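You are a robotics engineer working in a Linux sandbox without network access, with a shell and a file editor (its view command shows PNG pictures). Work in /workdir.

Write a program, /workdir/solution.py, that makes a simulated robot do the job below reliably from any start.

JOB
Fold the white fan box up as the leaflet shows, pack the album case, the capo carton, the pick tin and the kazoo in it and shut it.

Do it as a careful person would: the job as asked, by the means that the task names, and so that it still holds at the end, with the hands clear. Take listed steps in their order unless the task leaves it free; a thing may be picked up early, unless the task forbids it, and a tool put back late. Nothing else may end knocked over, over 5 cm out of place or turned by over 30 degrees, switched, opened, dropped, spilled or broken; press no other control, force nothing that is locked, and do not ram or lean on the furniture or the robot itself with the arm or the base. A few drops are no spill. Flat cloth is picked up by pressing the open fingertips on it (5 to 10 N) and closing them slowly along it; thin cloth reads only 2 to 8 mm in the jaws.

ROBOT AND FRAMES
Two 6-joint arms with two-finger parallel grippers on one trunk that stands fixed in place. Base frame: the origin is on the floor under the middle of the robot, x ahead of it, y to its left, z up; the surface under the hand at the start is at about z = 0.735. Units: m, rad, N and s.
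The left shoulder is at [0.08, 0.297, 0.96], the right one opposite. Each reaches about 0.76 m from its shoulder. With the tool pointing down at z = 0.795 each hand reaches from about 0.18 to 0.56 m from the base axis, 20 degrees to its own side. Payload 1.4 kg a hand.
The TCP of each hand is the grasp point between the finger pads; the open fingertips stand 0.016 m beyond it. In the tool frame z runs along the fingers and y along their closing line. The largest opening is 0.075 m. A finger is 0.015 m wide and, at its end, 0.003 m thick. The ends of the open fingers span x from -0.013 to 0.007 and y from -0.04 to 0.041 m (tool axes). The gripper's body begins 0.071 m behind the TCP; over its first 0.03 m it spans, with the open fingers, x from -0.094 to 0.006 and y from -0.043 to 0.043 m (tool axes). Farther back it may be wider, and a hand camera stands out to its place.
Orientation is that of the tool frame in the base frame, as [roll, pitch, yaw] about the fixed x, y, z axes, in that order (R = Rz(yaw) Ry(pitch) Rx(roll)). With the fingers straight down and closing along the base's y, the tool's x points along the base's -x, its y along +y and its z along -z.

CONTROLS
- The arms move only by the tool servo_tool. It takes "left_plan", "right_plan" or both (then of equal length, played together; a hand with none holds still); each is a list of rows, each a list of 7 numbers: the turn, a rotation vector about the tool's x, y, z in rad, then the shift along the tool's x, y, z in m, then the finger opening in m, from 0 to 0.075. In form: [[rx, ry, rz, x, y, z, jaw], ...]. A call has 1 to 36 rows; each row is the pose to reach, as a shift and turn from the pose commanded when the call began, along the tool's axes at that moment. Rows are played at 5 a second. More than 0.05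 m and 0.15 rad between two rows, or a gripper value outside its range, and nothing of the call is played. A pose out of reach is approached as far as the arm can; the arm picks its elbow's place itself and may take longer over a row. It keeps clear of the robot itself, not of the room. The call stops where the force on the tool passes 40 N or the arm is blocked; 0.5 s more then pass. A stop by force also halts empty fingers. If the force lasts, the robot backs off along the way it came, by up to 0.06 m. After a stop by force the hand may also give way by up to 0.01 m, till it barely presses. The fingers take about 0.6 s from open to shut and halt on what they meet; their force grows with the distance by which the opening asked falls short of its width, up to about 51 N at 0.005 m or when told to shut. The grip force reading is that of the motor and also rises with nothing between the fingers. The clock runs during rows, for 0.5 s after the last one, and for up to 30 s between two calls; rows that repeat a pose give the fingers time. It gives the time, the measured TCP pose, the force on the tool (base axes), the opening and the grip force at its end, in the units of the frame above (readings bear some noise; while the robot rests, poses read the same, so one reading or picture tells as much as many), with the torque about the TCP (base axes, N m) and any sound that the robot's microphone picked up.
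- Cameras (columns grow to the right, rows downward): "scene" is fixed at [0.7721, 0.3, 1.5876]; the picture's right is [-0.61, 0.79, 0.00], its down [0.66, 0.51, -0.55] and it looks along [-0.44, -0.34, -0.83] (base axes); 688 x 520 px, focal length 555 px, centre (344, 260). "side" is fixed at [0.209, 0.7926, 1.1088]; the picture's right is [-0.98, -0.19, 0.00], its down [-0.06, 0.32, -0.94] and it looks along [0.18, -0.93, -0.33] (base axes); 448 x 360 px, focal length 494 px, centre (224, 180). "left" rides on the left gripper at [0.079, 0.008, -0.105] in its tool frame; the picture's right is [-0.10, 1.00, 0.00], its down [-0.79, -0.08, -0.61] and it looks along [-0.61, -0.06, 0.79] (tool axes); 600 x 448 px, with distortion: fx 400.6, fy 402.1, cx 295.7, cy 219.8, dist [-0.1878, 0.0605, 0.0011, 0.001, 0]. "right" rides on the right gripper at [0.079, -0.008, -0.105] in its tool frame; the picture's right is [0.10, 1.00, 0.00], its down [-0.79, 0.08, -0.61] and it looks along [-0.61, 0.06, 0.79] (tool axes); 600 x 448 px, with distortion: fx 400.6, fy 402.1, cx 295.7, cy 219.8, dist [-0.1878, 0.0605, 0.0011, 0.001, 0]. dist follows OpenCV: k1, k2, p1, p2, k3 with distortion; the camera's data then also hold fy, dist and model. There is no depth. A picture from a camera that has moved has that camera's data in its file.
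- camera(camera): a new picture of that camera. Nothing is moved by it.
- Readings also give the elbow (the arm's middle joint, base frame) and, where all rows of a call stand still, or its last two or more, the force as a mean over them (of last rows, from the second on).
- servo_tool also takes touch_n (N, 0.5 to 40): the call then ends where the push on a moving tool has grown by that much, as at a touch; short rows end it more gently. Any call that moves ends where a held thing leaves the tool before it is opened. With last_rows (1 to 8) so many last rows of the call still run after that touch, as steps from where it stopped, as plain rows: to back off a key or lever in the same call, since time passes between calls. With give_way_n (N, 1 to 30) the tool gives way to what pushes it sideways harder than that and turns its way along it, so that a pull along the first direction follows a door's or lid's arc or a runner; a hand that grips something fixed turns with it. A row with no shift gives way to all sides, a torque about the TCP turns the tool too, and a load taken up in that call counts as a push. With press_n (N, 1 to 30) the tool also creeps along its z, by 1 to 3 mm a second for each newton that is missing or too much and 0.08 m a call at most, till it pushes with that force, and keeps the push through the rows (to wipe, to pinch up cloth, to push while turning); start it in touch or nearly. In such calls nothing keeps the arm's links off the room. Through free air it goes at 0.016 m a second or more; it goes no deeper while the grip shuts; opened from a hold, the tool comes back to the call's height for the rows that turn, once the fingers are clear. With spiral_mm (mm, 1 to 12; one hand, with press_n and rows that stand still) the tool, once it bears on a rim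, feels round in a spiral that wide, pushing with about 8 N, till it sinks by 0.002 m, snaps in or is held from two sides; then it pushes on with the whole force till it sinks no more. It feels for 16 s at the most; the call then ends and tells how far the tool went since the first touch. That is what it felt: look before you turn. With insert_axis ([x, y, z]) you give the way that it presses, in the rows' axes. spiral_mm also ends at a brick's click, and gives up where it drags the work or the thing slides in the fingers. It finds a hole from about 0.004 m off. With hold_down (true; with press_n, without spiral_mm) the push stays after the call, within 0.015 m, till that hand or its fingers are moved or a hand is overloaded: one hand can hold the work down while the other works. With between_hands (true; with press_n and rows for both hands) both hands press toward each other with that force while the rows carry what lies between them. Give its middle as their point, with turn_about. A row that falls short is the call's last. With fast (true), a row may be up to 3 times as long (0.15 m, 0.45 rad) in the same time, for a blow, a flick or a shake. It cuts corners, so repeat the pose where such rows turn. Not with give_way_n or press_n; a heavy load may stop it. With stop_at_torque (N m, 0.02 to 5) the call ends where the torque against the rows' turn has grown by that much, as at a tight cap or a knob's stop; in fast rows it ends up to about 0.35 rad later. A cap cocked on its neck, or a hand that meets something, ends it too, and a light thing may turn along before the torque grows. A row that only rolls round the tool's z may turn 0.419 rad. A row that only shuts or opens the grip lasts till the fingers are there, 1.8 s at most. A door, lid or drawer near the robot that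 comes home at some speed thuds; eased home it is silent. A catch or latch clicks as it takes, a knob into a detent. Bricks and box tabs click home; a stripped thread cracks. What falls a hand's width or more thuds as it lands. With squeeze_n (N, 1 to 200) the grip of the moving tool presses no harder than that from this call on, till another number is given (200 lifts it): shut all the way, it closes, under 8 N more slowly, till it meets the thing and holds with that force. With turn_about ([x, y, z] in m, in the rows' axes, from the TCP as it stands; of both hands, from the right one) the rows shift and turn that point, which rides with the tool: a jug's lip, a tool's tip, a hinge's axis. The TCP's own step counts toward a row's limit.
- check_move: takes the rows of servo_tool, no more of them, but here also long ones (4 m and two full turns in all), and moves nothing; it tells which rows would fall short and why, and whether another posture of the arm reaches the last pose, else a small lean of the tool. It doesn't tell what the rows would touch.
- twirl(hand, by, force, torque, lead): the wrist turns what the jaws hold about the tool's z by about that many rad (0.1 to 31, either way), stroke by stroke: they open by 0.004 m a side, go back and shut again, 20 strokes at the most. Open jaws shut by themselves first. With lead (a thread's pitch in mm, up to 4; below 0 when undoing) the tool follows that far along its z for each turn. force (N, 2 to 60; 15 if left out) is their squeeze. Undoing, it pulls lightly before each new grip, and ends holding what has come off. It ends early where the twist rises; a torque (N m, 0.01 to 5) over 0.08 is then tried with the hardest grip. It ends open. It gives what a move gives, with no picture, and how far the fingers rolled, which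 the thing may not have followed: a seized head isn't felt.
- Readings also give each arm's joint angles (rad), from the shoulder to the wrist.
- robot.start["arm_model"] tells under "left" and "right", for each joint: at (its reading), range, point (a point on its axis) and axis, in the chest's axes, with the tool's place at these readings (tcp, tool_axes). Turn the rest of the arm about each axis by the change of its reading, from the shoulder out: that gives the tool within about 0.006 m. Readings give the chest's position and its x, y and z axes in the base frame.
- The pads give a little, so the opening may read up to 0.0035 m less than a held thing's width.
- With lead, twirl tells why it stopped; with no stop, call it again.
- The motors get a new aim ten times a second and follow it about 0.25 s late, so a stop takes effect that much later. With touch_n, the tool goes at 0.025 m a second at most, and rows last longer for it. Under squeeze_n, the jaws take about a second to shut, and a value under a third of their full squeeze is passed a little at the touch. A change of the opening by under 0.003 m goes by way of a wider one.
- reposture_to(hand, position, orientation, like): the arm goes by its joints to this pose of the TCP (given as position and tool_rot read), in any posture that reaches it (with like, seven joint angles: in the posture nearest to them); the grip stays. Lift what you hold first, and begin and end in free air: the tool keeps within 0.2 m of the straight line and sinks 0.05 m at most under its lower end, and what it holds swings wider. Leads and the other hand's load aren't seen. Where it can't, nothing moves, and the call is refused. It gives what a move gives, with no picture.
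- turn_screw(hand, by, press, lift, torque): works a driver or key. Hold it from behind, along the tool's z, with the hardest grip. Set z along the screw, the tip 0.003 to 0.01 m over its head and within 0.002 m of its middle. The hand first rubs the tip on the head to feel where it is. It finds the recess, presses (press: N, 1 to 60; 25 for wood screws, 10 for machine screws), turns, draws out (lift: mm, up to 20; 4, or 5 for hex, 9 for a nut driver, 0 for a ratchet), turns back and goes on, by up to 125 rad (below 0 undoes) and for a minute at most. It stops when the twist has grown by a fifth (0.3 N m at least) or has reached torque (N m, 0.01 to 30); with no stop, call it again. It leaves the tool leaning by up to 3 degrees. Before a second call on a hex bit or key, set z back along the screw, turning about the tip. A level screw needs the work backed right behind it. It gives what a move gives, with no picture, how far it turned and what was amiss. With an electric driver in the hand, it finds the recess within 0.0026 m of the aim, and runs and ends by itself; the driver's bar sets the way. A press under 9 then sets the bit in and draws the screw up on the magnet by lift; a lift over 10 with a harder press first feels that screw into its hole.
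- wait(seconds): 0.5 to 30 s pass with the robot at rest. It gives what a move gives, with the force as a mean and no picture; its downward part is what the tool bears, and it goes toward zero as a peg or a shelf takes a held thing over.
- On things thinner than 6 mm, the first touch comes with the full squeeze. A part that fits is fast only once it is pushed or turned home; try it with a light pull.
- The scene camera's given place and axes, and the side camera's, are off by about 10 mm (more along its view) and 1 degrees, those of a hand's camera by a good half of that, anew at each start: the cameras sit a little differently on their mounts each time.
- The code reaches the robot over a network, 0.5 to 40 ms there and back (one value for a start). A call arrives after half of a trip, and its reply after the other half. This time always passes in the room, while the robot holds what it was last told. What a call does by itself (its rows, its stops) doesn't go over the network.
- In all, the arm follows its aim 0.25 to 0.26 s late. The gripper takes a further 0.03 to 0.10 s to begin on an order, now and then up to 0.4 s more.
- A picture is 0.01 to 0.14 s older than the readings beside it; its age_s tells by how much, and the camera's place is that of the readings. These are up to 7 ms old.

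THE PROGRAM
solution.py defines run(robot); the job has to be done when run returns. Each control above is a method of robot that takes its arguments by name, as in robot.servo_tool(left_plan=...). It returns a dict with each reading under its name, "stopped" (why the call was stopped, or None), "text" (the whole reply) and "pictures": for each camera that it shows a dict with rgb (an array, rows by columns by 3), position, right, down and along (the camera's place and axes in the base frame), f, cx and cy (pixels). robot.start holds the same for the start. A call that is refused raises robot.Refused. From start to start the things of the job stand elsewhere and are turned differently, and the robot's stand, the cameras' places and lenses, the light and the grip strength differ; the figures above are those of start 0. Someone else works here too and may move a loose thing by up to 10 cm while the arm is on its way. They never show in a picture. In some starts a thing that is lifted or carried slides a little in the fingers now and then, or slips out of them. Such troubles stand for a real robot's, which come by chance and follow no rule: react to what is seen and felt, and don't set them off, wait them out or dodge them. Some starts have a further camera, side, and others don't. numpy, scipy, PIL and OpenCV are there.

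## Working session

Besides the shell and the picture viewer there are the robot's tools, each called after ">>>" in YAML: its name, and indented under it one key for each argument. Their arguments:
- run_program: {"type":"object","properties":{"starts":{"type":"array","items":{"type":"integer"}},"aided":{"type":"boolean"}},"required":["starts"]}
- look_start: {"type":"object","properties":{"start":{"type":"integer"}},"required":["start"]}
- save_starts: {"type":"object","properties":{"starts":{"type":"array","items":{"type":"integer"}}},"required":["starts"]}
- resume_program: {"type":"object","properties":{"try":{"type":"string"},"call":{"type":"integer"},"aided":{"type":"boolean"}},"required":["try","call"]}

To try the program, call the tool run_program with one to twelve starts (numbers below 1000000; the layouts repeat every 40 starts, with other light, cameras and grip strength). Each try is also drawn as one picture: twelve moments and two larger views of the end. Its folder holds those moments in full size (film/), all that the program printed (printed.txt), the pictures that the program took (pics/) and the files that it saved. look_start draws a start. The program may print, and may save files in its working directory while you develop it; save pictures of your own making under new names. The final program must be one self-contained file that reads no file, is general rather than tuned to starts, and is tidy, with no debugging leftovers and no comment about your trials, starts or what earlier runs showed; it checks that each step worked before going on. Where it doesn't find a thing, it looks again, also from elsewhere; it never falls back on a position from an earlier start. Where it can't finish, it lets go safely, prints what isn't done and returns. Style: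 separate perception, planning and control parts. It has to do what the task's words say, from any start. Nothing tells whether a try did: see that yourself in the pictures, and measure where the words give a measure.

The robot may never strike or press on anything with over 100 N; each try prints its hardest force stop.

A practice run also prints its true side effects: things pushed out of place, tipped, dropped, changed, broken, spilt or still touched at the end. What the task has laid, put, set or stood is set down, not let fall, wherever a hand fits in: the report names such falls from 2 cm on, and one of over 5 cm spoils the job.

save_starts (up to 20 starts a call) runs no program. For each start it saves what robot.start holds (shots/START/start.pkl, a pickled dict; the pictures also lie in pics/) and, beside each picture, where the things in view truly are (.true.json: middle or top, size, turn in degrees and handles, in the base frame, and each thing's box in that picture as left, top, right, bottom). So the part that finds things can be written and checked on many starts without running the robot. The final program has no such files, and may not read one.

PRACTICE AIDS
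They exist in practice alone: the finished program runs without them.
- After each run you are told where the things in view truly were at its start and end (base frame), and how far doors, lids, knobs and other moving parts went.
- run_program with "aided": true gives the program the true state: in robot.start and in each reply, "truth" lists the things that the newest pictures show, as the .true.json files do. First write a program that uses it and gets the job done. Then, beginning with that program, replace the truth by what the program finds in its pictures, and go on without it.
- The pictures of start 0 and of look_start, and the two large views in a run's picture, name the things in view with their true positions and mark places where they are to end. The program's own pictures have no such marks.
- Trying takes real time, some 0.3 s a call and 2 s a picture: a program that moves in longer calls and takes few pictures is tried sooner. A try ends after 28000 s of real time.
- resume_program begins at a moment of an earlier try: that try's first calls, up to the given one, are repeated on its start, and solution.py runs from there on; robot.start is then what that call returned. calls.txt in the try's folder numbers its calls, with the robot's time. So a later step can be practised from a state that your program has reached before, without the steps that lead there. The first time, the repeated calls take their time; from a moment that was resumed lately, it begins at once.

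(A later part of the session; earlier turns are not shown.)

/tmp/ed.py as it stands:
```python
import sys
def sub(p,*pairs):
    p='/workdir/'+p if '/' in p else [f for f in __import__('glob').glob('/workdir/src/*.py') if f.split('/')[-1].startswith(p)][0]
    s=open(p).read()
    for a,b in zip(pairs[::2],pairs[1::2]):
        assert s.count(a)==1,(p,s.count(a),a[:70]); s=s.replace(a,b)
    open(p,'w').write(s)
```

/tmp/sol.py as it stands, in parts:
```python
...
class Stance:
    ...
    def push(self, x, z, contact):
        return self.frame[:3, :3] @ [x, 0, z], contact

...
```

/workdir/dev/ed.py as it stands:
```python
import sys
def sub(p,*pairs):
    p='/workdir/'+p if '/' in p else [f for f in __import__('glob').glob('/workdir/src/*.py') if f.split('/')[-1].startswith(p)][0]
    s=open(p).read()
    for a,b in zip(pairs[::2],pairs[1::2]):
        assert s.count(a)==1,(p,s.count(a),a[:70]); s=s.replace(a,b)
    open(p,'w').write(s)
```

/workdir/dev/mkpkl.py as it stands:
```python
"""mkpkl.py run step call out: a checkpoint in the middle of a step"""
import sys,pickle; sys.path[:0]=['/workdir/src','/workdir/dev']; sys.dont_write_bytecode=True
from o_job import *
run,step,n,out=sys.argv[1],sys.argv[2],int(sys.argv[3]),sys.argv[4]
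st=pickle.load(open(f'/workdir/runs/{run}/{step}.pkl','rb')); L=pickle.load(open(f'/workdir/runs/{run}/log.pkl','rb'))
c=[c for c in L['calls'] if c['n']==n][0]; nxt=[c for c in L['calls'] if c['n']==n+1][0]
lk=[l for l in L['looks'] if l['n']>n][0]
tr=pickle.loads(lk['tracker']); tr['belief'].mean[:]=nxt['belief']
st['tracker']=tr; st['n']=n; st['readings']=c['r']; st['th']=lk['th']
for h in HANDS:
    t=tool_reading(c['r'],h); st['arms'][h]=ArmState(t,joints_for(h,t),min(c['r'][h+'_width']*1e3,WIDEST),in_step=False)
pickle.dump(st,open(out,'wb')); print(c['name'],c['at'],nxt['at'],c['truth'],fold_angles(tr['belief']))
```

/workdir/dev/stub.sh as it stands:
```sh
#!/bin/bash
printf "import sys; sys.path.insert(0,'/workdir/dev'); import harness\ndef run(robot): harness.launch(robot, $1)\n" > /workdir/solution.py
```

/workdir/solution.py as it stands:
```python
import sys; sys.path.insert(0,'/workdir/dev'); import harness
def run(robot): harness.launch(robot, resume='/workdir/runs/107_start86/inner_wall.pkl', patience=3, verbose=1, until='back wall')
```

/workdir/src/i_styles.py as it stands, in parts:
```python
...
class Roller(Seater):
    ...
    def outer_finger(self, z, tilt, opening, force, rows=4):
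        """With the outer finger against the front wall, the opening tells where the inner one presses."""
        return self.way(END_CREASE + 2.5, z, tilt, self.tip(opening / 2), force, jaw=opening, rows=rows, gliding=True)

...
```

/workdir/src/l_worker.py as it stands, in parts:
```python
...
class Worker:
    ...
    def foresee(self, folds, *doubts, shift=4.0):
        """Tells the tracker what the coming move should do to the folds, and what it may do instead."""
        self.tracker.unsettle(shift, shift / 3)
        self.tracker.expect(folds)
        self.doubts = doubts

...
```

>>> resume_program:
  try: "107_start86"
  call: 163
  aided: true

```text
start 86: the program ran to its end; ended at 487 s after 31 calls; force stops 0; side effects: none; picture: runs/108_start86/film.png
truly, at the start (base frame, m): white fan box middle [0.452, -0.175, 0.736], turned -179.0 degrees; album case middle [0.406, 0.12, 0.754], turned -91.0 degrees; white fan box inside top [0.452, -0.177, 0.738], turned -179.0 degrees; capo carton middle [0.482, 0.12, 0.755], turned -88.0 degrees; pick tin middle [0.328, 0.12, 0.753], turned -95.0 degrees; kazoo middle [0.552, 0.12, 0.756], turned -94.0 degrees; white fan box right side middle [0.334, -0.178, 0.736], turned to 0.0 degrees (shut 90.0, open 0.0); goods board middle [0.44, 0.12, 0.739], turned -90.0 degrees; white fan box right back ear middle [0.337, -0.286, 0.736], turned to 0.0 degrees (shut 90.0, open 0.0); white fan box right front ear middle [0.332, -0.071, 0.736], turned to -0.0 degrees (shut 90.0, open 0.0); white fan box back wall middle [0.455, -0.284, 0.736], turned to -0.0 degrees (shut 90.0, open 0.0); white fan box front wall middle [0.45, -0.067, 0.736], turned to -0.0 degrees (shut 90.0, open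 0.0); white fan box wall top middle [0.449, -0.037, 0.736], turned to -0.0 degrees (shut 90.0, open 0.0); white fan box inner wall middle [0.448, -0.008, 0.736], turned to -0.0 degrees (shut 90.0, open 0.0); white fan box right lid wing middle [0.35, -0.392, 0.736], turned to 0.0 degrees (shut 90.0, open 0.0); white fan box left side middle [0.57, -0.173, 0.736], turned to 0.0 degrees (shut 90.0, open 0.0)
truly, at the end (base frame, m): white fan box middle [0.418, -0.171, 0.736], turned 170.0 degrees; album case middle [0.406, 0.12, 0.754], turned -91.0 degrees; white fan box inside top [0.418, -0.172, 0.738], turned 170.0 degrees; capo carton middle [0.482, 0.12, 0.755], turned -88.0 degrees; pick tin middle [0.328, 0.12, 0.753], turned -95.0 degrees; kazoo middle [0.552, 0.12, 0.756], turned -94.0 degrees; white fan box wall top middle [0.432, -0.093, 0.79], turned to 80.3 degrees (shut 90.0, open 0.0); white fan box inner wall middle [0.432, -0.097, 0.765], turned to 98.8 degrees (shut 90.0, open 0.0); white fan box front wall middle [0.433, -0.09, 0.763], turned to 89.5 degrees (shut 90.0, open 0.0); white fan box right side middle [0.328, -0.154, 0.763], turned to 88.7 degrees (shut 90.0, open 0.0); white fan box right front ear middle [0.37, -0.082, 0.764], turned to 89.6 degrees (shut 90.0, open 0.0); white fan box right back ear middle [0.342, -0.238, 0.764], turned to 87.5 degrees (shut 90.0, open 0.0); white fan box left front ear middle [0.494, -0.105, 0.764], turned to 89.6 degrees (shut 90.0, open 0.0); white fan box back wall middle [0.399, -0.277, 0.737], turned to 0.0 degrees (shut 90.0, open 0.0); white fan box left side middle [0.509, -0.187, 0.763], turned to 88.7 degrees (shut 90.0, open 0.0); white fan box left back ear middle [0.466, -0.26, 0.764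], turned to 87.8 degrees (shut 90.0, open 0.0)
truly, parts that move: white fan box right side turns from 90 (shut) to 0 (open) degrees: 0 at the start, 0 to 130.1 on the way, 88.7 at the end; white fan box right back ear turns from 90 (shut) to 0 (open) degrees: 0 at the start, -0.1 to 150.5 on the way, 87.5 at the end; white fan box right front ear turns from 90 (shut) to 0 (open) degrees: -0 at the start, -1 to 138.3 on the way, 89.6 at the end; white fan box back wall turns from 90 (shut) to 0 (open) degrees: -0 at the start, -0.2 to 0.4 on the way, 0 at the end; white fan box front wall turns from 90 (shut) to 0 (open) degrees: -0 at the start, -0.3 to 89.8 on the way, 89.5 at the end; white fan box wall top turns from 90 (shut) to 0 (open) degrees: -0 at the start, -0.1 to 107.5 on the way, 80.3 at the end; white fan box inner wall turns from 90 (shut) to 0 (open) degrees: -0 at the start, -0 to 108.9 on the way, 98.8 at the end; white fan box right lid wing turns from 90 (shut) to 0 (open) degrees: 0 at the start, 0 to 0.6 on the way, 0.5 at the end
```

```bash
cd /workdir && cat runs/108_start86/trace.txt | cut -c1-170; python dev/lc.py 108_start86 172 194 2>&1 | cut -c1-230
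sed -i "s/^c=\[c for c in L\['calls'\] if c\['n'\]==n\]\[0\];/c=[c for c in L['calls'] if c['n']==n][0]; c=dict(c,r=[x for x in L['calls'] if x['n']<=n and 'left_tool_rot' in x['r']][-1]['r']);/" dev/mkpkl.py
python dev/mkpkl.py 107_start86 inner_wall 205 /workdir/runs/107_start86/retry.pkl; python dev/mkpkl.py 107_start59 inner_wall 245 /workdir/runs/107_start59/retry.pkl
```

```text
inner wall @163 t425
 [169] l+r box [ 400 -170  -10] e[-8.  -1.9 -0.7] FW=13/12 WT=62/63 FS=75/75 ffe=79/79 fbe=86/88 NS=77/77 nfe=83/81 nbe=88/88
   Roller-l(f-1 l18) WallHolder-r(f-1 l33)
 [172] l box [ 401 -170   -9] e[-8.4 -3.8 -0.3] NS=77/81
  [178] ['push_front_wall_upright:238'] stopped in row 8 (left hand): the held thing left the tool; the commanded pose is now the measured one
  [181] ['roll:244'] stopped in row 12 (left hand): the held thing left the tool; the commanded pose is now the measured one
  [185] ['seat_tabs:253'] stopped in row 2 (left hand): the held thing left the tool; the commanded pose is now the measured one
  [188] ['seat_tabs:253'] stopped in row 2 (left hand): the held thing left the tool; the commanded pose is now the measured one
  [190] ['seat_tabs:253'] heard: click, click
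 [194] l+r box [ 408 -173  -11] e[-9.7 -2.5 -1.1] FW=90/90 WT=74/80 IW=103/99 FS=89/89 ffe=88/90 NS=88/89 nfe=87/90
end @ 194
173 roll_inner_wall:218 t440  L tip[ -4. 119.  53.] aim[ -4. 125.  48.] F[-0.  1. -1.] w46.3 g0 R tip[-95. -35.  21.] aim[-95. -34.  21.] F[-0.  1.  9.] w2.0 g58 | [ 409. -166.   -9.] e [-8. -4. -0.] FW=49 WT=71 IW=2 
174 roll_inner_wall:219 t442  R tip[-89. -36.  20.] aim[-90. -35.  21.] F[-5. -0. 12.] w2.3 g59 | [ 409. -167.   -8.] e [-8. -3. -1.] NS=92 nfe=88 
175 roll_inner_wall:221 t445  L tip[-6. 83. 50.] aim[-4. 88. 49.] F[-1.  2.  4.] w50.2 g0 | [ 410. -167.   -8.] e [-9. -3. -1.] ffe=100 FW=74 WT=81 
176 push_front_wall_upright:238 t447  L tip[-8. 62. 51.] aim[-4. 67. 51.] F[-2.  5.  3.] w49.0 g2 | [ 410. -167.   -8.] e [-9. -3. -1.] FS=79 ffe=112 FW=84 WT=78 
177 roll:244 t451  L tip[-9. 58. 32.] aim[-4. 63. 24.] F[-3.  8. 16.] w52.2 g3 R tip[-89. -36.  20.] aim[-90. -35.  21.] F[-6. -2. 12.] w2.5 g59 | [ 410. -167.   -8.] e [-9. -3. -1.] FS=92 FW=88 IW=26 
178 push_front_wall_upright:238 t453  L tip[-9. 65. 43.] aim[-4. 67. 51.] F[-0.  1.  0.] w48.2 g2 R tip[-86. -35.  21.] aim[-90. -35.  21.] F[-2. -1.  2.] w2.2 g59 | [ 412. -168.   -8.] e [-11.  -2.  -1.] FS=87 ffe=89 FW=83 IW=17 
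179 push_front_wall_upright:238 t454  L tip[-10.  63.  44.] aim[-4. 67. 51.] F[3. 2. 0.] w48.2 g1 | [ 412. -168.   -8.] e [-11.  -2.  -1.]  
180 roll:244 t457  L tip[-19.  58.  14.] aim[-4. 63. 24.] F[-3.  4. 13.] w52.9 g1 | [ 412. -168.   -8.] e [-11.  -2.  -1.] FS=90 FW=86 WT=86 IW=42 
181 roll:244 t460  L tip[-17.  67.   4.] aim[-4. 72. 15.] F[ 2. -1. -1.] w23.6 g2 R tip[-84. -35.  21.] aim[-90. -35.  21.] F[-1. -1.  1.] w2.3 g59 | [ 414. -167.   -8.] e [-13.  -3.  -1.] FW=89 IW=78 stopped in row 12 (left hand)
182 roll:244 t461  | [ 414. -167.   -8.] e [-13.  -3.  -1.]  
183 roll_inner_wall:229 t463  L tip[-21.  67.   4.] aim[-8. 72. 15.] F[-2.  2. -0.] w23.6 g3 R tip[-94. -35.  20.] aim[-95. -34.  21.] F[-1. -0. -0.] w14.2 g0 | [ 415. -168.   -8.] e [-10.  -3.  -1.]  
184 seat_tabs:250 t465  L tip[-15.  70.   4.] aim[-4. 78. 10.] F[-3.  2.  1.] w16.7 g21 | [ 416. -171.  -10.] e [-11.  -0.   1.] NS=89 WT=75 IW=95 
185 seat_tabs:253 t466  L tip[-15.  71.   5.] aim[-4. 78. 10.] F[ 0. -1.  1.] w11.7 g0 | [ 417. -172.   -9.] e [-12.   1.  -0.] WT=70 IW=109 stopped in row 2 (left hand): the held thing left the tool; the commanded pose is now the
186 seat_tabs:253 t469  L tip[-13.  76.   4.] aim[-4. 78. 10.] F[-3.  2.  2.] w14.8 g0 R tip[-92. -34.  21.] aim[-95. -34.  21.] F[-1.  0.  0.] w14.2 g0 | [ 417. -170.  -10.] e [-12.  -1.   1.]  
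187 seat_tabs:253 t476  L tip[-12.  76.   4.] aim[-4. 78. 10.] F[-2.  2.  3.] w13.9 g0 | [ 418. -170.  -10.] e [-13.  -1.   1.]  
188 seat_tabs:253 t478  L tip[-12.  76.   5.] aim[-4. 78. 10.] F[-0. -0.  1.] w13.0 g0 | [ 418. -169.  -10.] e [-13.  -2.   1.] WT=75 IW=104 stopped in row 2 (left hand): the held thing left the tool; the commanded pose is now the
189 seat_tabs:253 t480  L tip[-11.  77.   4.] aim[-4. 78. 10.] F[-3.  1.  2.] w13.0 g0 | [ 418. -169.  -10.] e [-13.  -2.   1.] WT=79 IW=100 
190 seat_tabs:253 t483  L tip[-11.  77.   4.] aim[-4. 78. 10.] F[-3.  2.  3.] w12.2 g0 | [ 419. -169.  -10.] e [-14.  -2.   1.]  
191 roll_inner_wall:232 t485  L tip[-5. 76. 93.] aim[-4. 78. 92.] F[-3.  3. -1.] w30.2 g0 | [ 418. -171.  -10.] e [-13.  -0.   1.]  
192 roll_inner_wall:233 t487  R tip[-94. -35.  93.] aim[-93. -35.  95.] F[ 1. -0. -1.] w45.4 g0 | [ 418. -171.  -10.] e [-13.  -0.   1.]  
camera ['insist:31'] ['lock_front:268'] (array([ 429., -142.,   -9.]), {'far wall': 77.4, 'near wall': 77.2, 'far front ear': 87.6, 'far back ear': 87.9, 'near front ear': 78.8, 'near back ear': 87.6, 'far wing': 1.1, 'near wing': 0.5, 'flap': 0.5, 'front wall': 29.9, 'wall top': 33.6, 'inner wall': 58.2, 'back wall': 2.4, 'lid': -1.0, 'base': 0}) {'base': -0.008666734006234376, 'front wall': 35.34795784674698, 'wall top': 52.6213186012466, 'inner wall': 35.569262912699855, 'back wall': 0.04984201060103041, 'lid': 0.025176349475982695, 'flap': -0.014381461028454742, 'far wall': 80.47503062032455, 'far front ear': 86.80247384490315, 'far back ear': 84.42047117589595, 'far wing': 0.05085508869085958, 'near wall': 79.52084105006679, 'near front ear': 79.75403115352346, 'near back ear': 89.95684315497623, 'near wing': 0.018013159744303467}
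camera ['insist:31'] ['roll_inner_wall:210'] (array([ 441., -180.,   10.]), {'far wall': 83.3, 'near wall': 83.0, 'far front ear': 82.6, 'far back ear': 84.2, 'near front ear': 83.6, 'near back ear': 84.9, 'far wing': 0.7, 'near wing': 0.1, 'flap': 0.0, 'front wall': 53.5, 'wall top': 53.5, 'inner wall': 56.7, 'back wall': -0.0, 'lid': 0.0, 'base': 0}) {'base': -0.0032319015845783026, 'front wall': 53.85852482187916, 'wall top': 57.80162284168737, 'inner wall': 52.910961680871644, 'back wall': 0.014863070386735013, 'lid': 0.00954996906980289, 'flap': -0.024974839040286308, 'far wall': 81.89065196644893, 'far front ear': 82.69294776767813, 'far back ear': 81.68356105978312, 'far wing': 0.06033684673871665, 'near wall': 82.25207987610611, 'near front ear': 82.89708510005435, 'near back ear': 84.07005185542735, 'near wing': 0.00013351529153704812}
```

```bash
cd /workdir && dev/stub.sh "resume='/workdir/runs/107_start59/retry.pkl', patience=3, verbose=1, until='back wall'"
```

```text
(no output)
```

>>> resume_program:
  try: "107_start59"
  call: 245
  aided: true

```text
start 59: the program ran to its end; ended at 758 s after 81 calls; force stops 0; side effects: none; picture: runs/109_start59/film.png
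truly, at the start (base frame, m): white fan box middle [0.471, -0.325, 0.736], turned 173.0 degrees; album case middle [0.509, 0.096, 0.754], turned -98.0 degrees; white fan box inside top [0.471, -0.327, 0.738], turned 173.0 degrees; capo carton middle [0.585, 0.087, 0.755], turned -95.0 degrees; pick tin middle [0.432, 0.106, 0.753], turned -102.0 degrees; kazoo middle [0.654, 0.078, 0.756], turned -101.0 degrees; white fan box right front ear middle [0.366, -0.205, 0.736], turned to -0.0 degrees (shut 90.0, open 0.0); white fan box right side middle [0.354, -0.311, 0.736], turned to -0.0 degrees (shut 90.0, open 0.0); white fan box inner wall middle [0.49, -0.158, 0.736], turned to 0.0 degrees (shut 90.0, open 0.0); white fan box wall top middle [0.487, -0.188, 0.736], turned to -0.0 degrees (shut 90.0, open 0.0); white fan box front wall middle [0.483, -0.217, 0.736], turned to -0.0 degrees (shut 90.0, open 0.0); white fan box right back ear middle [0.342, -0.418, 0.736], turned to 0.0 degrees (shut 90.0, open 0.0); white fan box left front ear middle [0.601, -0.231, 0.736], turned to -0.0 degrees (shut 90.0, open 0.0); white fan box back wall middle [0.459, -0.432, 0.736], turned to -0.0 degrees (shut 90.0, open 0.0); goods board middle [0.543, 0.092, 0.739], turned -97.0 degrees; white fan box left side middle [0.588, -0.338, 0.736], turned to -0.0 degrees (shut 90.0, open 0.0)
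truly, at the end (base frame, m): white fan box middle [0.441, -0.166, 0.736], turned -168.0 degrees; album case middle [0.509, 0.096, 0.754], turned -98.0 degrees; white fan box inside top [0.441, -0.167, 0.738], turned -168.0 degrees; capo carton middle [0.585, 0.087, 0.755], turned -95.0 degrees; pick tin middle [0.432, 0.106, 0.753], turned -102.0 degrees; kazoo middle [0.654, 0.078, 0.756], turned -101.0 degrees; white fan box inner wall middle [0.421, -0.076, 0.797], turned to 72.8 degrees (shut 90.0, open 0.0); white fan box wall top middle [0.416, -0.054, 0.782], turned to 28.0 degrees (shut 90.0, open 0.0); white fan box front wall middle [0.42, -0.07, 0.758], turned to 52.0 degrees (shut 90.0, open 0.0); white fan box right front ear middle [0.356, -0.102, 0.769], turned to 85.5 degrees (shut 90.0, open 0.0); white fan box right back ear middle [0.39, -0.267, 0.769], turned to 69.0 degrees (shut 90.0, open 0.0); white fan box right side middle [0.345, -0.186, 0.762], turned to 76.9 degrees (shut 90.0, open 0.0); white fan box left front ear middle [0.491, -0.071, 0.769], turned to 81.7 degrees (shut 90.0, open 0.0); white fan box back wall middle [0.463, -0.272, 0.737], turned to 0.0 degrees (shut 90.0, open 0.0); white fan box left side middle [0.536, -0.145, 0.763], turned to 77.6 degrees (shut 90.0, open 0.0); white fan box left back ear middle [0.525, -0.231, 0.769], turned to 83.7 degrees (shut 90.0, open 0.0)
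truly, parts that move: white fan box right front ear turns from 90 (shut) to 0 (open) degrees: -0 at the start, -1.2 to 145.2 on the way, 85.5 at the end; white fan box right side turns from 90 (shut) to 0 (open) degrees: -0 at the start, -4.4 to 129.4 on the way, 76.9 at the end; white fan box inner wall turns from 90 (shut) to 0 (open) degrees: 0 at the start, 0 to 122.5 on the way, 72.8 at the end; white fan box wall top turns from 90 (shut) to 0 (open) degrees: -0 at the start, -2.1 to 104.8 on the way, 28 at the end; white fan box front wall turns from 90 (shut) to 0 (open) degrees: -0 at the start, -0.1 to 90.5 on the way, 52 at the end; white fan box right back ear turns from 90 (shut) to 0 (open) degrees: 0 at the start, -0.3 to 145.5 on the way, 69 at the end; white fan box left front ear turns from 90 (shut) to 0 (open) degrees: -0 at the start, -0 to 139.5 on the way, 81.7 at the end; white fan box back wall turns from 90 (shut) to 0 (open) degrees: -0 at the start, -0.6 to 0.6 on the way, 0 at the end
```

```bash
cd /workdir; cat runs/109_start59/trace.txt | cut -c1-170; python dev/lc.py 109_start59 246 300 2>&1 | cut -c1-230
```

```text
inner wall @245 t578
 [251] l+r box [ 428 -181    9] e[-13.   -0.8  -0.8] FW=54/54 WT=59/54 IW=51/57 FS=82/83 ffe=82/83 fbe=82/84 NS=82/83 nfe=86/84 nbe=84/85
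   Roller-l(f-1 l34) WallHolder-r(f-1 l33)
 [254] l box [ 428 -180    9] e[-13.4  -0.2  -0.7] NS=82/88
  interrupted: the inner wall is caught by its edge
 [266] sc+l+r box [ 436 -186   10] e[-12.2  -2.1  -1.1] FW=50/52 WT=53/19 IW=33/69 FS=78/78 NS=77/77 nfe=79/85
 [270] l+r box [ 436 -186   10] e[-12.3  -2.1  -1.1] 
 [273] l box [ 434 -184   10] e[-14.2  -0.5  -1.1] IW=35/69 NS=77/82
  interrupted: the inner wall is caught by its edge
 [286] sc+l+r box [ 446 -187   10] e[-12.4  -2.8  -0.6] IW=35/71 FS=78/92
  carry to [ 420. -170.   10.]
 [289] r box [ 446 -187   10] e[-12.4  -2.9  -0.6] 
 [293] r box [ 422 -171   10] e[-12.1  -1.6  -0.9] nfe=84/85
 [297] l+r box [ 422 -171   10] e[-12.4  -2.1  -1. ] IW=37/71
   Roller-l(f-1 l26) WallHolder-r(f-1 l40)
 [300] l box [ 421 -171   10] e[-13.7  -1.1  -1.2] 
  [306] ['push_front_wall_upright:238'] stopped in row 8 (left hand): the held thing left the tool; the commanded pose is now the measured one
  [309] ['roll:244'] stopped in row 12 (left hand): the held thing left the tool; the commanded pose is now the measured one
  [315] ['seat_tabs:253'] stopped in row 3 (left hand): the held thing left the tool; the commanded pose is now the measured one
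  [317] ['seat_tabs:253'] stopped in row 4 (left hand): the held thing left the tool; the commanded pose is now the measured one
 [326] l+r box [ 425 -166   11] e[-15.6  -0.4  -0.8] WT=49/28 IW=52/73 nbe=86/69
impatient
end @ 326
246 roll_inner_wall:211 t580  L tip[-33.  69. 181.] aim[-33.  70. 181.] F[-1.  3. -1.] w75.1 g0 R tip[-186. -182.  250.] aim[-187. -182.  250.] F[ 0.  0. -1.] w44.5 g0 | [ 441. -180.   10.] e [-13.  -2.  -1.] FS=83 NS=83 ffe=83 fb
247 roll_inner_wall:211 t584  R tip[-114.  -35.   91.] aim[-112.  -35.   92.] F[-0.  0.  2.] w44.5 g0 | [ 441. -180.   10.] e [-13.  -2.  -1.]  
248 roll_inner_wall:211 t585  | [ 441. -180.   10.] e [-13.  -2.  -1.]  
249 roll_inner_wall:211 t589  L tip[ -5. 182.  91.] aim[ -5. 181.  93.] F[ 1. -1. -1.] w19.7 g0 | [ 441. -180.   10.] e [-13.  -2.  -1.]  
252 hold_near_wall:168 t592  L tip[ -7. 180.  91.] aim[ -7. 179.  94.] F[ 0. -2.  0.] w19.7 g0 R tip[-94. -35.  21.] aim[-93. -35.  21.] F[-1.  0.  1.] w2.0 g51 | [ 441. -180.   10.] e [-13.  -1.  -1.] NS=85 
253 roll_inner_wall:213 t593  R tip[-94. -35.  20.] aim[-92. -35.  22.] F[-1.  0. 10.] w2.0 g51 | [ 441. -180.   10.] e [-13.  -1.  -1.] NS=88 nfe=86 
255 roll_inner_wall:218 t598  L tip[ -9. 114.  44.] aim[ -5. 120.  42.] F[-1.  2.  2.] w46.6 g0 R tip[-94. -36.  20.] aim[-92. -36.  22.] F[-2. -2. 10.] w2.0 g51 | [ 441. -180.   10.] e [-13.  -0.  -1.] ffe=91 FW=59 IW=54 
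256 roll_inner_wall:219 t600  R tip[-92. -36.  19.] aim[-90. -35.  21.] F[-5.  0. 10.] w2.4 g51 | [ 441. -180.   10.] e [-13.  -0.  -1.] NS=92 nfe=89 
257 roll_inner_wall:221 t603  L tip[-5. 85. 42.] aim[-5. 88. 40.] F[-1.  2.  6.] w50.7 g2 | [ 441. -180.   10.] e [-13.  -0.  -1.] FS=86 ffe=110 FW=71 WT=56 
258 push_front_wall_upright:238 t606  L tip[-10.  70.  45.] aim[-5. 68. 52.] F[-1.  5.  2.] w46.2 g1 | [ 442. -180.   10.] e [-14.  -0.  -1.] ffe=95 FW=75 WT=54 IW=57 
259 push_front_wall_upright:238 t608  L tip[-10.  68.  45.] aim[-5. 68. 52.] F[1. 6. 0.] w48.6 g2 | [ 442. -180.   10.] e [-14.  -0.  -1.] ffe=94 
260 roll:244 t611  L tip[-17.  61.  18.] aim[-5. 63. 25.] F[-0.  3. 10.] w53.4 g6 R tip[-91. -37.  19.] aim[-90. -35.  21.] F[-5. -1.  9.] w2.4 g51 | [ 442. -180.   10.] e [-14.  -0.  -1.] FS=90 ffe=88 FW=66 WT=42 IW=78 
261 roll:244 t614  L tip[-9. 58. 20.] aim[-5. 72. 16.] F[-1.  4.  2.] w44.5 g47 R tip[-88. -39.  19.] aim[-90. -35.  21.] F[-3. -0. 11.] w2.4 g51 | [ 446. -183.   10.] e [-18.   3.  -1.] FS=92 ffe=98 FW=78 WT=-2 IW=122 
262 insist:30 t618  L tip[-36.  65. 102.] aim[-36.  65. 102.] F[ 1. -1. -1.] w69.7 g0 | [ 446. -183.   10.] e [-18.   3.  -1.] ffe=82 FW=52 WT=19 IW=69 
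263 insist:30 t622  R tip[-83. -65. 103.] aim[-84. -65. 102.] F[-0.  0. -1.] w27.5 g0 | [ 448. -184.   11.] e [-20.   4.  -2.] FS=78 NS=77 nfe=85 
267 roll_inner_wall:211 t627  L tip[-41.  73. 103.] aim[-41.  73. 102.] F[ 0.  0. -1.] w69.7 g0 R tip[-114.  -35.   91.] aim[-112.  -35.   92.] F[ 1. -1. -0.] w45.6 g0 | [ 448. -184.   11.] e [-12.  -2.  -1.]  
268 roll_inner_wall:211 t630  L tip[ -3. 182.  93.] aim[ -5. 181.  93.] F[ 0. -1. -1.] w19.7 g0 | [ 448. -184.   11.] e [-12.  -2.  -1.]  
271 hold_near_wall:168 t633  L tip[ -4. 181.  93.] aim[ -6. 179.  94.] F[ 1. -1. -1.] w19.7 g0 R tip[-95. -35.  20.] aim[-95. -35.  21.] F[-1.  1.  1.] w2.0 g51 | [ 448. -184.   11.] e [-12.  -2.  -1.] NS=79 
272 roll_inner_wall:213 t634  R tip[-97. -36.  19.] aim[-94. -35.  21.] F[-1.  1.  7.] w2.0 g51 | [ 448. -184.   11.] e [-12.  -2.  -1.] NS=82 
274 roll_inner_wall:218 t639  L tip[ -9. 116.  46.] aim[ -5. 121.  45.] F[-0.  2.  2.] w46.2 g0 R tip[-96. -37.  19.] aim[-93. -37.  21.] F[-0.  1.  7.] w2.0 g51 | [ 448. -184.   11.] e [-14.  -0.  -1.] WT=33 IW=73 
275 roll_inner_wall:219 t641  R tip[-91. -37.  19.] aim[-90. -35.  21.] F[-5.  0.  9.] w2.4 g51 | [ 448. -184.   11.] e [-14.  -0.  -1.] NS=92 nfe=89 
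276 roll_inner_wall:221 t644  L tip[-6. 83. 46.] aim[-5. 87. 43.] F[-1.  2.  3.] w50.7 g1 | [ 448. -184.   11.] e [-14.  -0.  -1.] FS=80 ffe=110 FW=72 
277 push_front_wall_upright:238 t647  L tip[-10.  67.  47.] aim[-5. 68. 52.] F[0. 5. 1.] w47.9 g1 | [ 448. -184.   11.] e [-14.  -0.  -1.] FS=82 FW=81 WT=30 
278 roll:244 t650  L tip[-12.  59.  35.] aim[-5. 63. 25.] F[-5. 12. 19.] w52.7 g4 R tip[-91. -38.  19.] aim[-90. -35.  21.] F[-5. -2.  9.] w2.4 g51 | [ 449. -184.   11.] e [-15.  -0.  -1.] FS=89 ffe=120 nfe=90 FW=90 WT=37 IW=67 
279 push_front_wall_upright:238 t653  L tip[-11.  66.  43.] aim[-5. 68. 52.] F[ 1.  0. -2.] w48.6 g1 R tip[-92. -37.  19.] aim[-91. -35.  21.] F[-4. -2. 11.] w2.4 g51 | [ 449. -184.   11.] e [-14.  -0.  -1.] FS=86 ffe=100 FW=80 WT
280 roll:244 t656  L tip[-18.  61.  18.] aim[-5. 63. 25.] F[-1.  4. 14.] w53.0 g8 R tip[-91. -37.  19.] aim[-91. -35.  21.] F[-4. -2.  8.] w2.4 g50 | [ 449. -184.   11.] e [-14.  -0.  -1.] FS=90 ffe=88 FW=68 IW=90 
281 roll:244 t659  L tip[-10.  59.  20.] aim[-5. 72. 16.] F[-2.  4.  2.] w44.5 g48 R tip[-87. -39.  19.] aim[-91. -35.  21.] F[-2. -1. 10.] w2.4 g51 | [ 454. -186.   10.] e [-19.   2.   0.] FS=92 ffe=97 FW=78 WT=-2 IW=122 
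282 insist:30 t663  L tip[-36.  65. 101.] aim[-37.  65. 101.] F[-1.  3. -1.] w69.7 g0 | [ 454. -186.   10.] e [-19.   2.   0.] ffe=82 FW=52 WT=18 IW=71 
283 insist:30 t667  L tip[-36.  64. 102.] aim[-37.  65. 101.] F[ 0.  2. -0.] w69.7 g0 R tip[-84. -65. 101.] aim[-83. -66. 102.] F[ 0. -0. -1.] w27.2 g0 | [ 458. -184.   11.] e [-23.  -0.  -1.] NS=77 nfe=86 
287 lock_front:282 t680  L tip[-69. 599. 248.] aim[-69. 599. 249.] F[2. 0. 1.] w69.7 g0 R tip[-93. -60. 102.] aim[-93. -60. 102.] F[-0.  0. -1.] w27.2 g0 | [ 458. -184.   11.] e [-12.  -3.  -1.]  
288 lock_front:282 t682  R tip[-115.  -28.   89.] aim[-112.  -26.   89.] F[ 2.  0. -0.] w45.2 g0 | [ 458. -184.   11.] e [-12.  -3.  -1.]  
290 lock_front:282 t684  L tip[-69. 600. 248.] aim[-68. 599. 249.] F[ 0. -0. -0.] w69.7 g0 R tip[-95. -26.  18.] aim[-95. -26.  18.] F[-2. -0.  0.] w2.0 g51 | [ 458. -183.   12.] e [-12.  -4.  -2.] FS=78 NS=78 
291 lock_front:282 t686  R tip[-116.   -4.   18.] aim[-117.   -4.   18.] F[1. 0. 1.] w2.0 g50 | [ 434. -169.   11.] e [ 12. -18.  -1.]  
292 lock_front:282 t688  L tip[-53. 579. 248.] aim[-53. 578. 249.] F[ 1.  0. -1.] w69.7 g0 R tip[-113.  -27.   89.] aim[-112.  -26.   89.] F[-0. -0. -1.] w45.2 g0 | [ 434. -169.   11.] e [-12.  -2.  -1.] NS=77 
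294 roll_inner_wall:211 t691  L tip[-51. 579. 248.] aim[-50. 579. 249.] F[1. 0. 0.] w69.7 g0 R tip[-114.  -36.   91.] aim[-113.  -35.   93.] F[-0.  1.  1.] w45.2 g0 | [ 434. -169.   11.] e [-12.  -2.  -1.]  
295 roll_inner_wall:211 t696  L tip[ -6. 182.  92.] aim[ -5. 180.  93.] F[ 0. -0.  1.] w19.7 g0 | [ 434. -169.   11.] e [-12.  -2.  -1.]  
298 hold_near_wall:168 t698  L tip[ -4. 183.  92.] aim[ -3. 181.  93.] F[0. 1. 1.] w19.7 g0 R tip[-95. -34.  22.] aim[-95. -35.  22.] F[-1.  0. -0.] w2.0 g52 | [ 435. -170.   11.] e [-13.  -1.  -1.] NS=79 
299 roll_inner_wall:213 t700  L tip[ -5. 183.  92.] aim[ -3. 181.  93.] F[1. 0. 1.] w19.7 g0 R tip[-96. -35.  19.] aim[-94. -35.  22.] F[-1. -1.  8.] w2.0 g51 | [ 435. -170.   11.] e [-13.  -1.  -1.] NS=82 
```

```bash
cd /workdir && python dev/lc.py 109_start59 301 326 2>&1 | sed 's/R tip[^|]*|/|/' | cut -c1-200; python dev/lc.py 107_start59 212 236 2>&1 | sed 's/R tip[^|]*|/|/' | cut -c1-200
```

```text
301 roll_inner_wall:218 t704  L tip[ -8. 116.  46.] aim[ -5. 120.  44.] F[-1.  2.  1.] w46.6 g0 | [ 435. -170.   11.] e [-14.  -1.  -1.] WT=31 IW=74 
302 roll_inner_wall:219 t706  L tip[ -7. 115.  46.] aim[ -5. 120.  44.] F[-2.  2.  2.] w46.6 g0 | [ 435. -170.   11.] e [-14.  -1.  -1.] NS=92 nfe=89 
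303 roll_inner_wall:221 t709  L tip[-5. 82. 45.] aim[-5. 87. 42.] F[-1.  2.  4.] w50.7 g1 | [ 435. -170.   11.] e [-14.  -1.  -1.] FS=80 ffe=112 FW=73 
304 push_front_wall_upright:238 t712  L tip[-8. 67. 48.] aim[-5. 67. 51.] F[-3.  6.  5.] w50.0 g3 | [ 435. -170.   11.] e [-13.  -1.  -1.] ffe=102 FW=81 WT=27 
305 roll:244 t715  L tip[-9. 60. 36.] aim[-5. 63. 25.] F[-3. 11. 18.] w53.0 g6 | [ 436. -170.   11.] e [-14.  -1.  -1.] FS=84 ffe=106 FW=90 WT=24 IW=79 
306 push_front_wall_upright:238 t717  L tip[-7. 71. 38.] aim[-5. 67. 51.] F[ 0. -0.  0.] w47.9 g0 | [ 436. -169.   11.] e [-14.  -2.  -1.] ffe=88 FW=82 WT=32 IW=87 stopped in row 8 (left hand): the he
307 push_front_wall_upright:238 t718  L tip[-9. 67. 41.] aim[-5. 67. 51.] F[ 2.  0. -2.] w47.9 g1 | [ 437. -169.   11.] e [-15.  -2.  -1.] FW=79 IW=82 
308 roll:244 t722  L tip[-21.  64.  15.] aim[-5. 63. 25.] F[-1.  5. 14.] w51.7 g0 | [ 437. -168.   12.] e [-15.  -3.  -2.] FS=89 FW=83 WT=37 IW=96 
309 roll:244 t725  L tip[-16.  72.   6.] aim[-5. 72. 16.] F[ 0. -2.  1.] w27.2 g4 | [ 438. -167.   12.] e [-16.  -4.  -2.] FW=89 WT=40 IW=120 stopped in row 12 (left hand): the held thing left the too
310 roll:244 t726  L tip[-17.  70.   5.] aim[-5. 72. 16.] F[-2.  2. -1.] w23.8 g2 | [ 438. -167.   12.] e [-16.  -4.  -2.] WT=44 
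311 roll_inner_wall:229 t728  L tip[-19.  69.   6.] aim[-7. 71. 16.] F[-1.  3. -1.] w23.8 g2 | [ 438. -167.   12.] e [-13.  -2.  -2.] NS=88 IW=118 
312 seat_tabs:250 t730  L tip[-12.  73.   5.] aim[-5. 78. 11.] F[-0.  1.  2.] w15.3 g1 | [ 443. -168.   10.] e [-18.  -1.   0.] WT=54 
313 seat_tabs:253 t733  L tip[-11.  76.   6.] aim[-5. 78. 11.] F[-1. -0.  4.] w15.0 g1 | [ 443. -166.   10.] e [-18.  -3.   0.] FS=88 WT=57 IW=116 
314 seat_tabs:253 t736  L tip[-11.  77.   6.] aim[-5. 78. 11.] F[-0.  1.  2.] w13.6 g1 | [ 443. -165.   10.] e [-18.  -4.   0.]  
315 seat_tabs:253 t737  L tip[-11.  77.   7.] aim[-5. 78. 11.] F[ 0. -0.  0.] w9.9 g4 | [ 443. -166.   10.] e [-18.  -3.   0.] WT=60 IW=119 stopped in row 3 (left hand): the held thing left the tool; 
316 seat_tabs:253 t740  L tip[-10.  79.   6.] aim[-5. 78. 11.] F[-1.  1.  2.] w12.9 g0 | [ 442. -165.   10.] e [-17.  -4.   0.] nbe=83 IW=116 
317 seat_tabs:253 t741  L tip[-11.  78.   7.] aim[-5. 78. 11.] F[ 1. -4.  0.] w12.9 g2 | [ 443. -165.   10.] e [-18.  -4.   0.]  stopped in row 4 (left hand): the held thing left the tool; the command
318 seat_tabs:253 t743  L tip[-10.  79.   6.] aim[-5. 78. 11.] F[-1.  1.  4.] w12.2 g0 | [ 443. -166.   10.] e [-18.  -3.   0.] nbe=81 IW=118 
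319 seat_tabs:253 t746  L tip[-9. 80.  6.] aim[-5. 78. 11.] F[-1.  1.  2.] w11.2 g1 | [ 443. -165.   10.] e [-18.  -4.   0.]  
320 seat_tabs:253 t748  | [ 443. -164.   10.] e [-18.  -5.   0.]  
321 seat_tabs:253 t751  | [ 443. -164.   10.] e [-18.  -5.   0.] nbe=77 
322 seat_tabs:253 t754  L tip[-9. 81.  6.] aim[-5. 78. 11.] F[-0.  2.  3.] w10.2 g2 | [ 443. -164.   10.] e [-18.  -5.   0.]  
323 roll_inner_wall:232 t756  L tip[-7. 77. 87.] aim[-5. 78. 93.] F[-1. -0. -1.] w30.3 g0 | [ 441. -166.   12.] e [-16.  -3.  -2.] FS=79 NS=82 ffe=83 nfe=86 nbe=67 FW=53 WT=28 IW=74 
324 roll_inner_wall:233 t758  | [ 441. -166.   12.] e [-16.  -3.  -2.] FS=78 NS=77 ffe=82 nbe=69 IW=73 
212 roll_inner_wall:212 t508  L tip[ -6. 181.  91.] aim[ -4. 180.  93.] F[ 1. -0.  2.] w19.7 g0 | [ 431. -171.   11.] e [-15.   1.  -1.] NS=82 
214 roll_inner_wall:217 t513  L tip[ -3. 116.  59.] aim[ -5. 126.  49.] F[-1.  2.  0.] w46.2 g0 | [ 431. -171.   11.] e [-15.   0.  -1.] FW=51 WT=71 
215 roll_inner_wall:218 t515  | [ 431. -171.   11.] e [-15.   0.  -1.] NS=92 nfe=89 
216 roll_inner_wall:220 t518  L tip[-5. 84. 54.] aim[-5. 89. 50.] F[0. 2. 3.] w50.3 g0 | [ 431. -171.   11.] e [-15.   0.  -1.] ffe=98 FW=72 WT=83 IW=3 
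217 roll_inner_wall:223 t522  L tip[-8. 60. 35.] aim[-5. 63. 25.] F[-5. 12. 20.] w52.7 g5 | [ 432. -172.   11.] e [-16.   1.  -1.] FS=92 ffe=115 FW=88 WT=77 IW=26 
218 roll_inner_wall:223 t528  L tip[-17.  64.  16.] aim[-5. 63. 25.] F[-3.  5. 14.] w52.4 g0 | [ 432. -172.   11.] e [-15.   1.  -1.] ffe=90 WT=97 IW=33 
219 roll_inner_wall:225 t530  L tip[-14.  67.   9.] aim[-5. 72. 16.] F[-1.  4.  1.] w26.2 g17 | [ 432. -171.   11.] e [-15.  -0.  -1.] IW=63 
220 roll_inner_wall:227 t532  L tip[-12.  67.  10.] aim[-5. 72. 16.] F[-1.  2.  0.] w25.8 g15 | [ 434. -171.   11.] e [-17.   0.  -1.]  
221 seat_tabs:236 t534  L tip[-9. 65. 11.] aim[-5. 78. 11.] F[-1.  2.  2.] w19.7 g27 | [ 438. -176.   11.] e [-21.   5.  -1.] FS=89 WT=81 IW=86 
222 seat_tabs:239 t537  L tip[-9. 71.  7.] aim[-5. 78. 11.] F[-1.  2.  2.] w14.6 g2 | [ 437. -173.   10.] e [-20.   2.   0.] NS=90 WT=71 IW=102 
223 seat_tabs:239 t540  L tip[-9. 74.  8.] aim[-5. 78. 11.] F[-1.  2.  3.] w13.6 g0 | [ 438. -172.   10.] e [-21.   1.   0.] IW=107 
224 seat_tabs:239 t543  L tip[-8. 74.  7.] aim[-5. 78. 11.] F[-0.  1.  3.] w12.9 g0 | [ 438. -172.   10.] e [-21.   1.   0.] WT=70 
225 seat_tabs:239 t546  L tip[-8. 74.  7.] aim[-5. 78. 11.] F[-0.  0.  1.] w11.9 g0 | [ 438. -172.   10.] e [-21.   1.   0.] IW=109 
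226 seat_tabs:239 t548  L tip[-8. 77.  8.] aim[-5. 78. 11.] F[ 0. -0.  2.] w11.2 g0 | [ 438. -169.   10.] e [-21.  -2.   0.]  
227 roll_inner_wall:230 t550  L tip[-7. 78. 95.] aim[-5. 78. 93.] F[-0.  0. -1.] w30.3 g0 | [ 439. -172.   10.] e [-22.   1.   0.]  
228 roll_inner_wall:231 t552  | [ 439. -172.   10.] e [-22.   1.   0.]  
231 get_over_roll:244 t557  L tip[-15.  80.  94.] aim[-13.  80.  91.] F[-0.  1. -0.] w30.3 g0 | [ 439. -172.   10.] e [-16.   1.  -1.]  
232 get_over_roll:244 t560  L tip[  6.  97. 110.] aim[  6.  95. 112.] F[ 0. -0. -1.] w11.2 g0 | [ 439. -172.   10.] e [-16.   1.  -1.]  
234 press_tabs:258 t566  L tip[ 4. 79. 55.] aim[ 6. 80. 52.] F[-0. -0.  2.] w11.2 g0 | [ 440. -177.   10.] e [-16.   6.  -1.] FS=87 NS=87 FW=82 WT=58 IW=61 stopped in row 19 (left hand): the arm was b
235 insist:30 t570  L tip[ -6. 119. 117.] aim[ -4. 115. 129.] F[-1. -0. -2.] w36.4 g0 | [ 441. -180.   10.] e [-17.   8.  -1.] FS=83 NS=83 ffe=83 nfe=84 FW=54 WT=54 IW=57 
```

```bash
cd /workdir && PYTHONPATH=dev:$PYTHONPATH python - <<'EOF'
from ed import sub
sub('i_', '''class TopPresser(StancePart):''', '''class Reroller(Roller):
    """Rolls an inner wall that is creased and has sprung back. Level fingers don't lever the front wall out."""

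    def both_fingers(self, z, tilt, opening, inward, down, rows=4):
        way = self.outer_finger(z, tilt, opening, (-inward, 0), rows)
        return replace(way, pushes=[*way.pushes, self.push(0, -down, self.tip(-opening / 2))])

    def press_in(self, force):
        return [self.both_fingers(36, -22, 42, 6, force / 4), self.both_fingers(26, -6, 35, 5, force - 4, 5),
                Way(rows=3)]

    def descend(self):
        return [self.both_fingers(22, -3, 26, 3, 5), self.both_fingers(14, -3, 22, 2, 2)]


class TopPresser(StancePart):''')
sub('m_', '''        self.foresee(ROLLED, *UNROLLED)
''', '''        roller = Reroller(roller.stance) if inner > 25 else roller
        self.foresee(ROLLED, *UNROLLED)
''')
EOF
```

```text
(no output)
```

>>> resume_program:
  try: "107_start59"
  call: 245
  aided: true

```text
start 59: the program ran to its end; ended at 638 s after 28 calls; force stops 0; side effects: none; picture: runs/110_start59/film.png
truly, at the start (base frame, m): white fan box middle [0.471, -0.325, 0.736], turned 173.0 degrees; album case middle [0.509, 0.096, 0.754], turned -98.0 degrees; white fan box inside top [0.471, -0.327, 0.738], turned 173.0 degrees; capo carton middle [0.585, 0.087, 0.755], turned -95.0 degrees; pick tin middle [0.432, 0.106, 0.753], turned -102.0 degrees; kazoo middle [0.654, 0.078, 0.756], turned -101.0 degrees; white fan box right front ear middle [0.366, -0.205, 0.736], turned to -0.0 degrees (shut 90.0, open 0.0); white fan box right side middle [0.354, -0.311, 0.736], turned to -0.0 degrees (shut 90.0, open 0.0); white fan box inner wall middle [0.49, -0.158, 0.736], turned to 0.0 degrees (shut 90.0, open 0.0); white fan box wall top middle [0.487, -0.188, 0.736], turned to -0.0 degrees (shut 90.0, open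 0.0); white fan box front wall middle [0.483, -0.217, 0.736], turned to -0.0 degrees (shut 90.0, open 0.0); white fan box right back ear middle [0.342, -0.418, 0.736], turned to 0.0 degrees (shut 90.0, open 0.0); white fan box left front ear middle [0.601, -0.231, 0.736], turned to -0.0 degrees (shut 90.0, open 0.0); white fan box back wall middle [0.459, -0.432, 0.736], turned to -0.0 degrees (shut 90.0, open 0.0); goods board middle [0.543, 0.092, 0.739], turned -97.0 degrees; white fan box left side middle [0.588, -0.338, 0.736], turned to -0.0 degrees (shut 90.0, open 0.0)
truly, at the end (base frame, m): white fan box middle [0.45, -0.184, 0.737], turned -172.0 degrees; album case middle [0.509, 0.096, 0.754], turned -98.0 degrees; white fan box inside top [0.45, -0.186, 0.738], turned -172.0 degrees; capo carton middle [0.585, 0.087, 0.755], turned -95.0 degrees; pick tin middle [0.432, 0.106, 0.753], turned -102.0 degrees; kazoo middle [0.654, 0.078, 0.756], turned -101.0 degrees; white fan box wall top middle [0.439, -0.106, 0.79], turned to 81.1 degrees (shut 90.0, open 0.0); white fan box inner wall middle [0.439, -0.11, 0.764], turned to 98.0 degrees (shut 90.0, open 0.0); white fan box front wall middle [0.438, -0.103, 0.763], turned to 89.5 degrees (shut 90.0, open 0.0); white fan box right front ear middle [0.377, -0.115, 0.764], turned to 89.6 degrees (shut 90.0, open 0.0); white fan box right side middle [0.359, -0.197, 0.763], turned to 88.8 degrees (shut 90.0, open 0.0); white fan box right back ear middle [0.399, -0.273, 0.764], turned to 84.7 degrees (shut 90.0, open 0.0); white fan box left front ear middle [0.501, -0.097, 0.764], turned to 89.6 degrees (shut 90.0, open 0.0); white fan box back wall middle [0.466, -0.291, 0.737], turned to -0.0 degrees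 (shut 90.0, open 0.0); white fan box left side middle [0.541, -0.17, 0.763], turned to 88.8 degrees (shut 90.0, open 0.0); white fan box left back ear middle [0.524, -0.255, 0.764], turned to 84.0 degrees (shut 90.0, open 0.0)
truly, parts that move: white fan box right front ear turns from 90 (shut) to 0 (open) degrees: -0 at the start, -0 to 90.9 on the way, 89.6 at the end; white fan box right side turns from 90 (shut) to 0 (open) degrees: -0 at the start, -0 to 92 on the way, 88.8 at the end; white fan box inner wall turns from 90 (shut) to 0 (open) degrees: 0 at the start, 0 to 108.1 on the way, 98 at the end; white fan box wall top turns from 90 (shut) to 0 (open) degrees: -0 at the start, -0 to 81.1 on the way, 81.1 at the end; white fan box front wall turns from 90 (shut) to 0 (open) degrees: -0 at the start, -0 to 90.4 on the way, 89.5 at the end; white fan box right back ear turns from 90 (shut) to 0 (open) degrees: 0 at the start, 0 to 84.9 on the way, 84.7 at the end; white fan box left front ear turns from 90 (shut) to 0 (open) degrees: -0 at the start, -0 to 111 on the way, 89.6 at the end; white fan box back wall turns from 90 (shut) to 0 (open) degrees: -0 at the start, -0.1 to 0.1 on the way, -0 at the end
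```

```bash
cd /workdir; cat runs/110_start59/trace.txt | cut -c1-170; python dev/lc.py 110_start59 257 290 2>&1 | sed 's/R tip[^|]*|/|/' | cut -c1-200
```

```text
inner wall @245 t578
 [251] l+r box [ 428 -181    9] e[-13.   -0.9  -0.8] FW=54/54 WT=59/54 IW=51/57 FS=82/83 ffe=83/83 fbe=82/84 NS=83/83 nfe=86/84 nbe=84/85
   Roller-l(f-1 l34) WallHolder-r(f-1 l33)
 [254] l box [ 429 -181    9] e[-13.3  -0.1  -0.7] NS=82/88
  [261] ['roll:245'] stopped in row 15 (left hand): the held thing left the tool; the commanded pose is now the measured one
  [269] ['seat_tabs:254'] heard: click, click
 [273] l+r box [ 437 -185    8] e[-13.1  -1.   -0.2] FW=89/90 WT=76/81 IW=102/98 FS=88/89 ffe=88/90 NS=88/89
end @ 273
257 roll_inner_wall:222 t603  L tip[-4. 86. 43.] aim[-5. 88. 40.] F[-0.  2.  4.] w50.7 g2 | [ 443. -181.   10.] e [-14.  -0.  -1.] ffe=108 FW=69 WT=55 
258 push_front_wall_upright:239 t606  L tip[-9. 70. 46.] aim[-5. 68. 52.] F[0. 5. 1.] w47.9 g2 | [ 443. -181.   10.] e [-14.   0.  -1.] FS=87 ffe=111 FW=74 
259 push_front_wall_upright:239 t608  L tip[-9. 68. 47.] aim[-5. 68. 52.] F[-0.  7.  0.] w47.9 g3 | [ 443. -181.   10.] e [-14.   0.  -1.] ffe=101 FW=76 WT=53 
260 push_front_wall_upright:239 t610  L tip[-9. 62. 49.] aim[-5. 68. 52.] F[ 1.  6. -1.] w47.9 g2 | [ 443. -181.   10.] e [-14.   0.  -1.] FS=84 ffe=93 FW=89 
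261 roll:245 t614  L tip[-6. 62. 38.] aim[-5. 67. 31.] F[ 0. -3. -0.] w38.8 g5 | [ 447. -181.   11.] e [-18.   0.  -2.] nfe=91 WT=50 IW=78 stopped in row 15 (left hand): the held thing left the tool; 
262 roll:245 t616  L tip[-13.  61.  19.] aim[-5. 67. 31.] F[1. 2. 2.] w34.7 g1 | [ 447. -181.   11.] e [-18.   0.  -2.] FS=87 WT=60 IW=87 
263 roll:245 t618  L tip[-13.  71.  10.] aim[-5. 73. 18.] F[-0.  3.  1.] w22.4 g0 | [ 447. -181.   11.] e [-18.   0.  -2.] ffe=90 WT=70 IW=99 
264 roll_inner_wall:230 t620  L tip[-18.  69.  11.] aim[-10.  74.  18.] F[0. 2. 2.] w22.4 g1 | [ 448. -180.   11.] e [-14.  -1.  -1.] NS=88 WT=71 IW=94 
265 seat_tabs:251 t622  L tip[-14.  73.   5.] aim[-5. 78. 11.] F[-3.  1.  3.] w15.0 g0 | [ 448. -186.    9.] e [-14.   5.   1.] FS=88 WT=70 IW=108 
266 seat_tabs:254 t625  L tip[-13.  74.   6.] aim[-5. 78. 11.] F[-1.  0.  3.] w15.0 g0 | [ 448. -185.    9.] e [-14.   4.   1.]  
267 seat_tabs:254 t628  L tip[-12.  75.   6.] aim[-5. 78. 11.] F[-2.  1.  2.] w13.6 g0 | [ 449. -184.    9.] e [-15.   3.   1.] WT=78 IW=101 
268 seat_tabs:254 t631  L tip[-12.  75.   6.] aim[-5. 78. 11.] F[-0.  0.  3.] w12.9 g0 | [ 449. -184.    9.] e [-15.   3.   1.]  
269 seat_tabs:254 t634  L tip[-11.  76.   6.] aim[-5. 78. 11.] F[-1.  1.  3.] w12.2 g0 | [ 449. -182.    9.] e [-15.   1.   1.] WT=81 IW=98 
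270 roll_inner_wall:233 t636  L tip[-6. 76. 93.] aim[-5. 78. 93.] F[-0.  1. -2.] w30.3 g0 | [ 450. -184.    8.] e [-16.   3.   2.]  
271 roll_inner_wall:234 t638  | [ 450. -184.    8.] e [-16.   3.   2.]  
```

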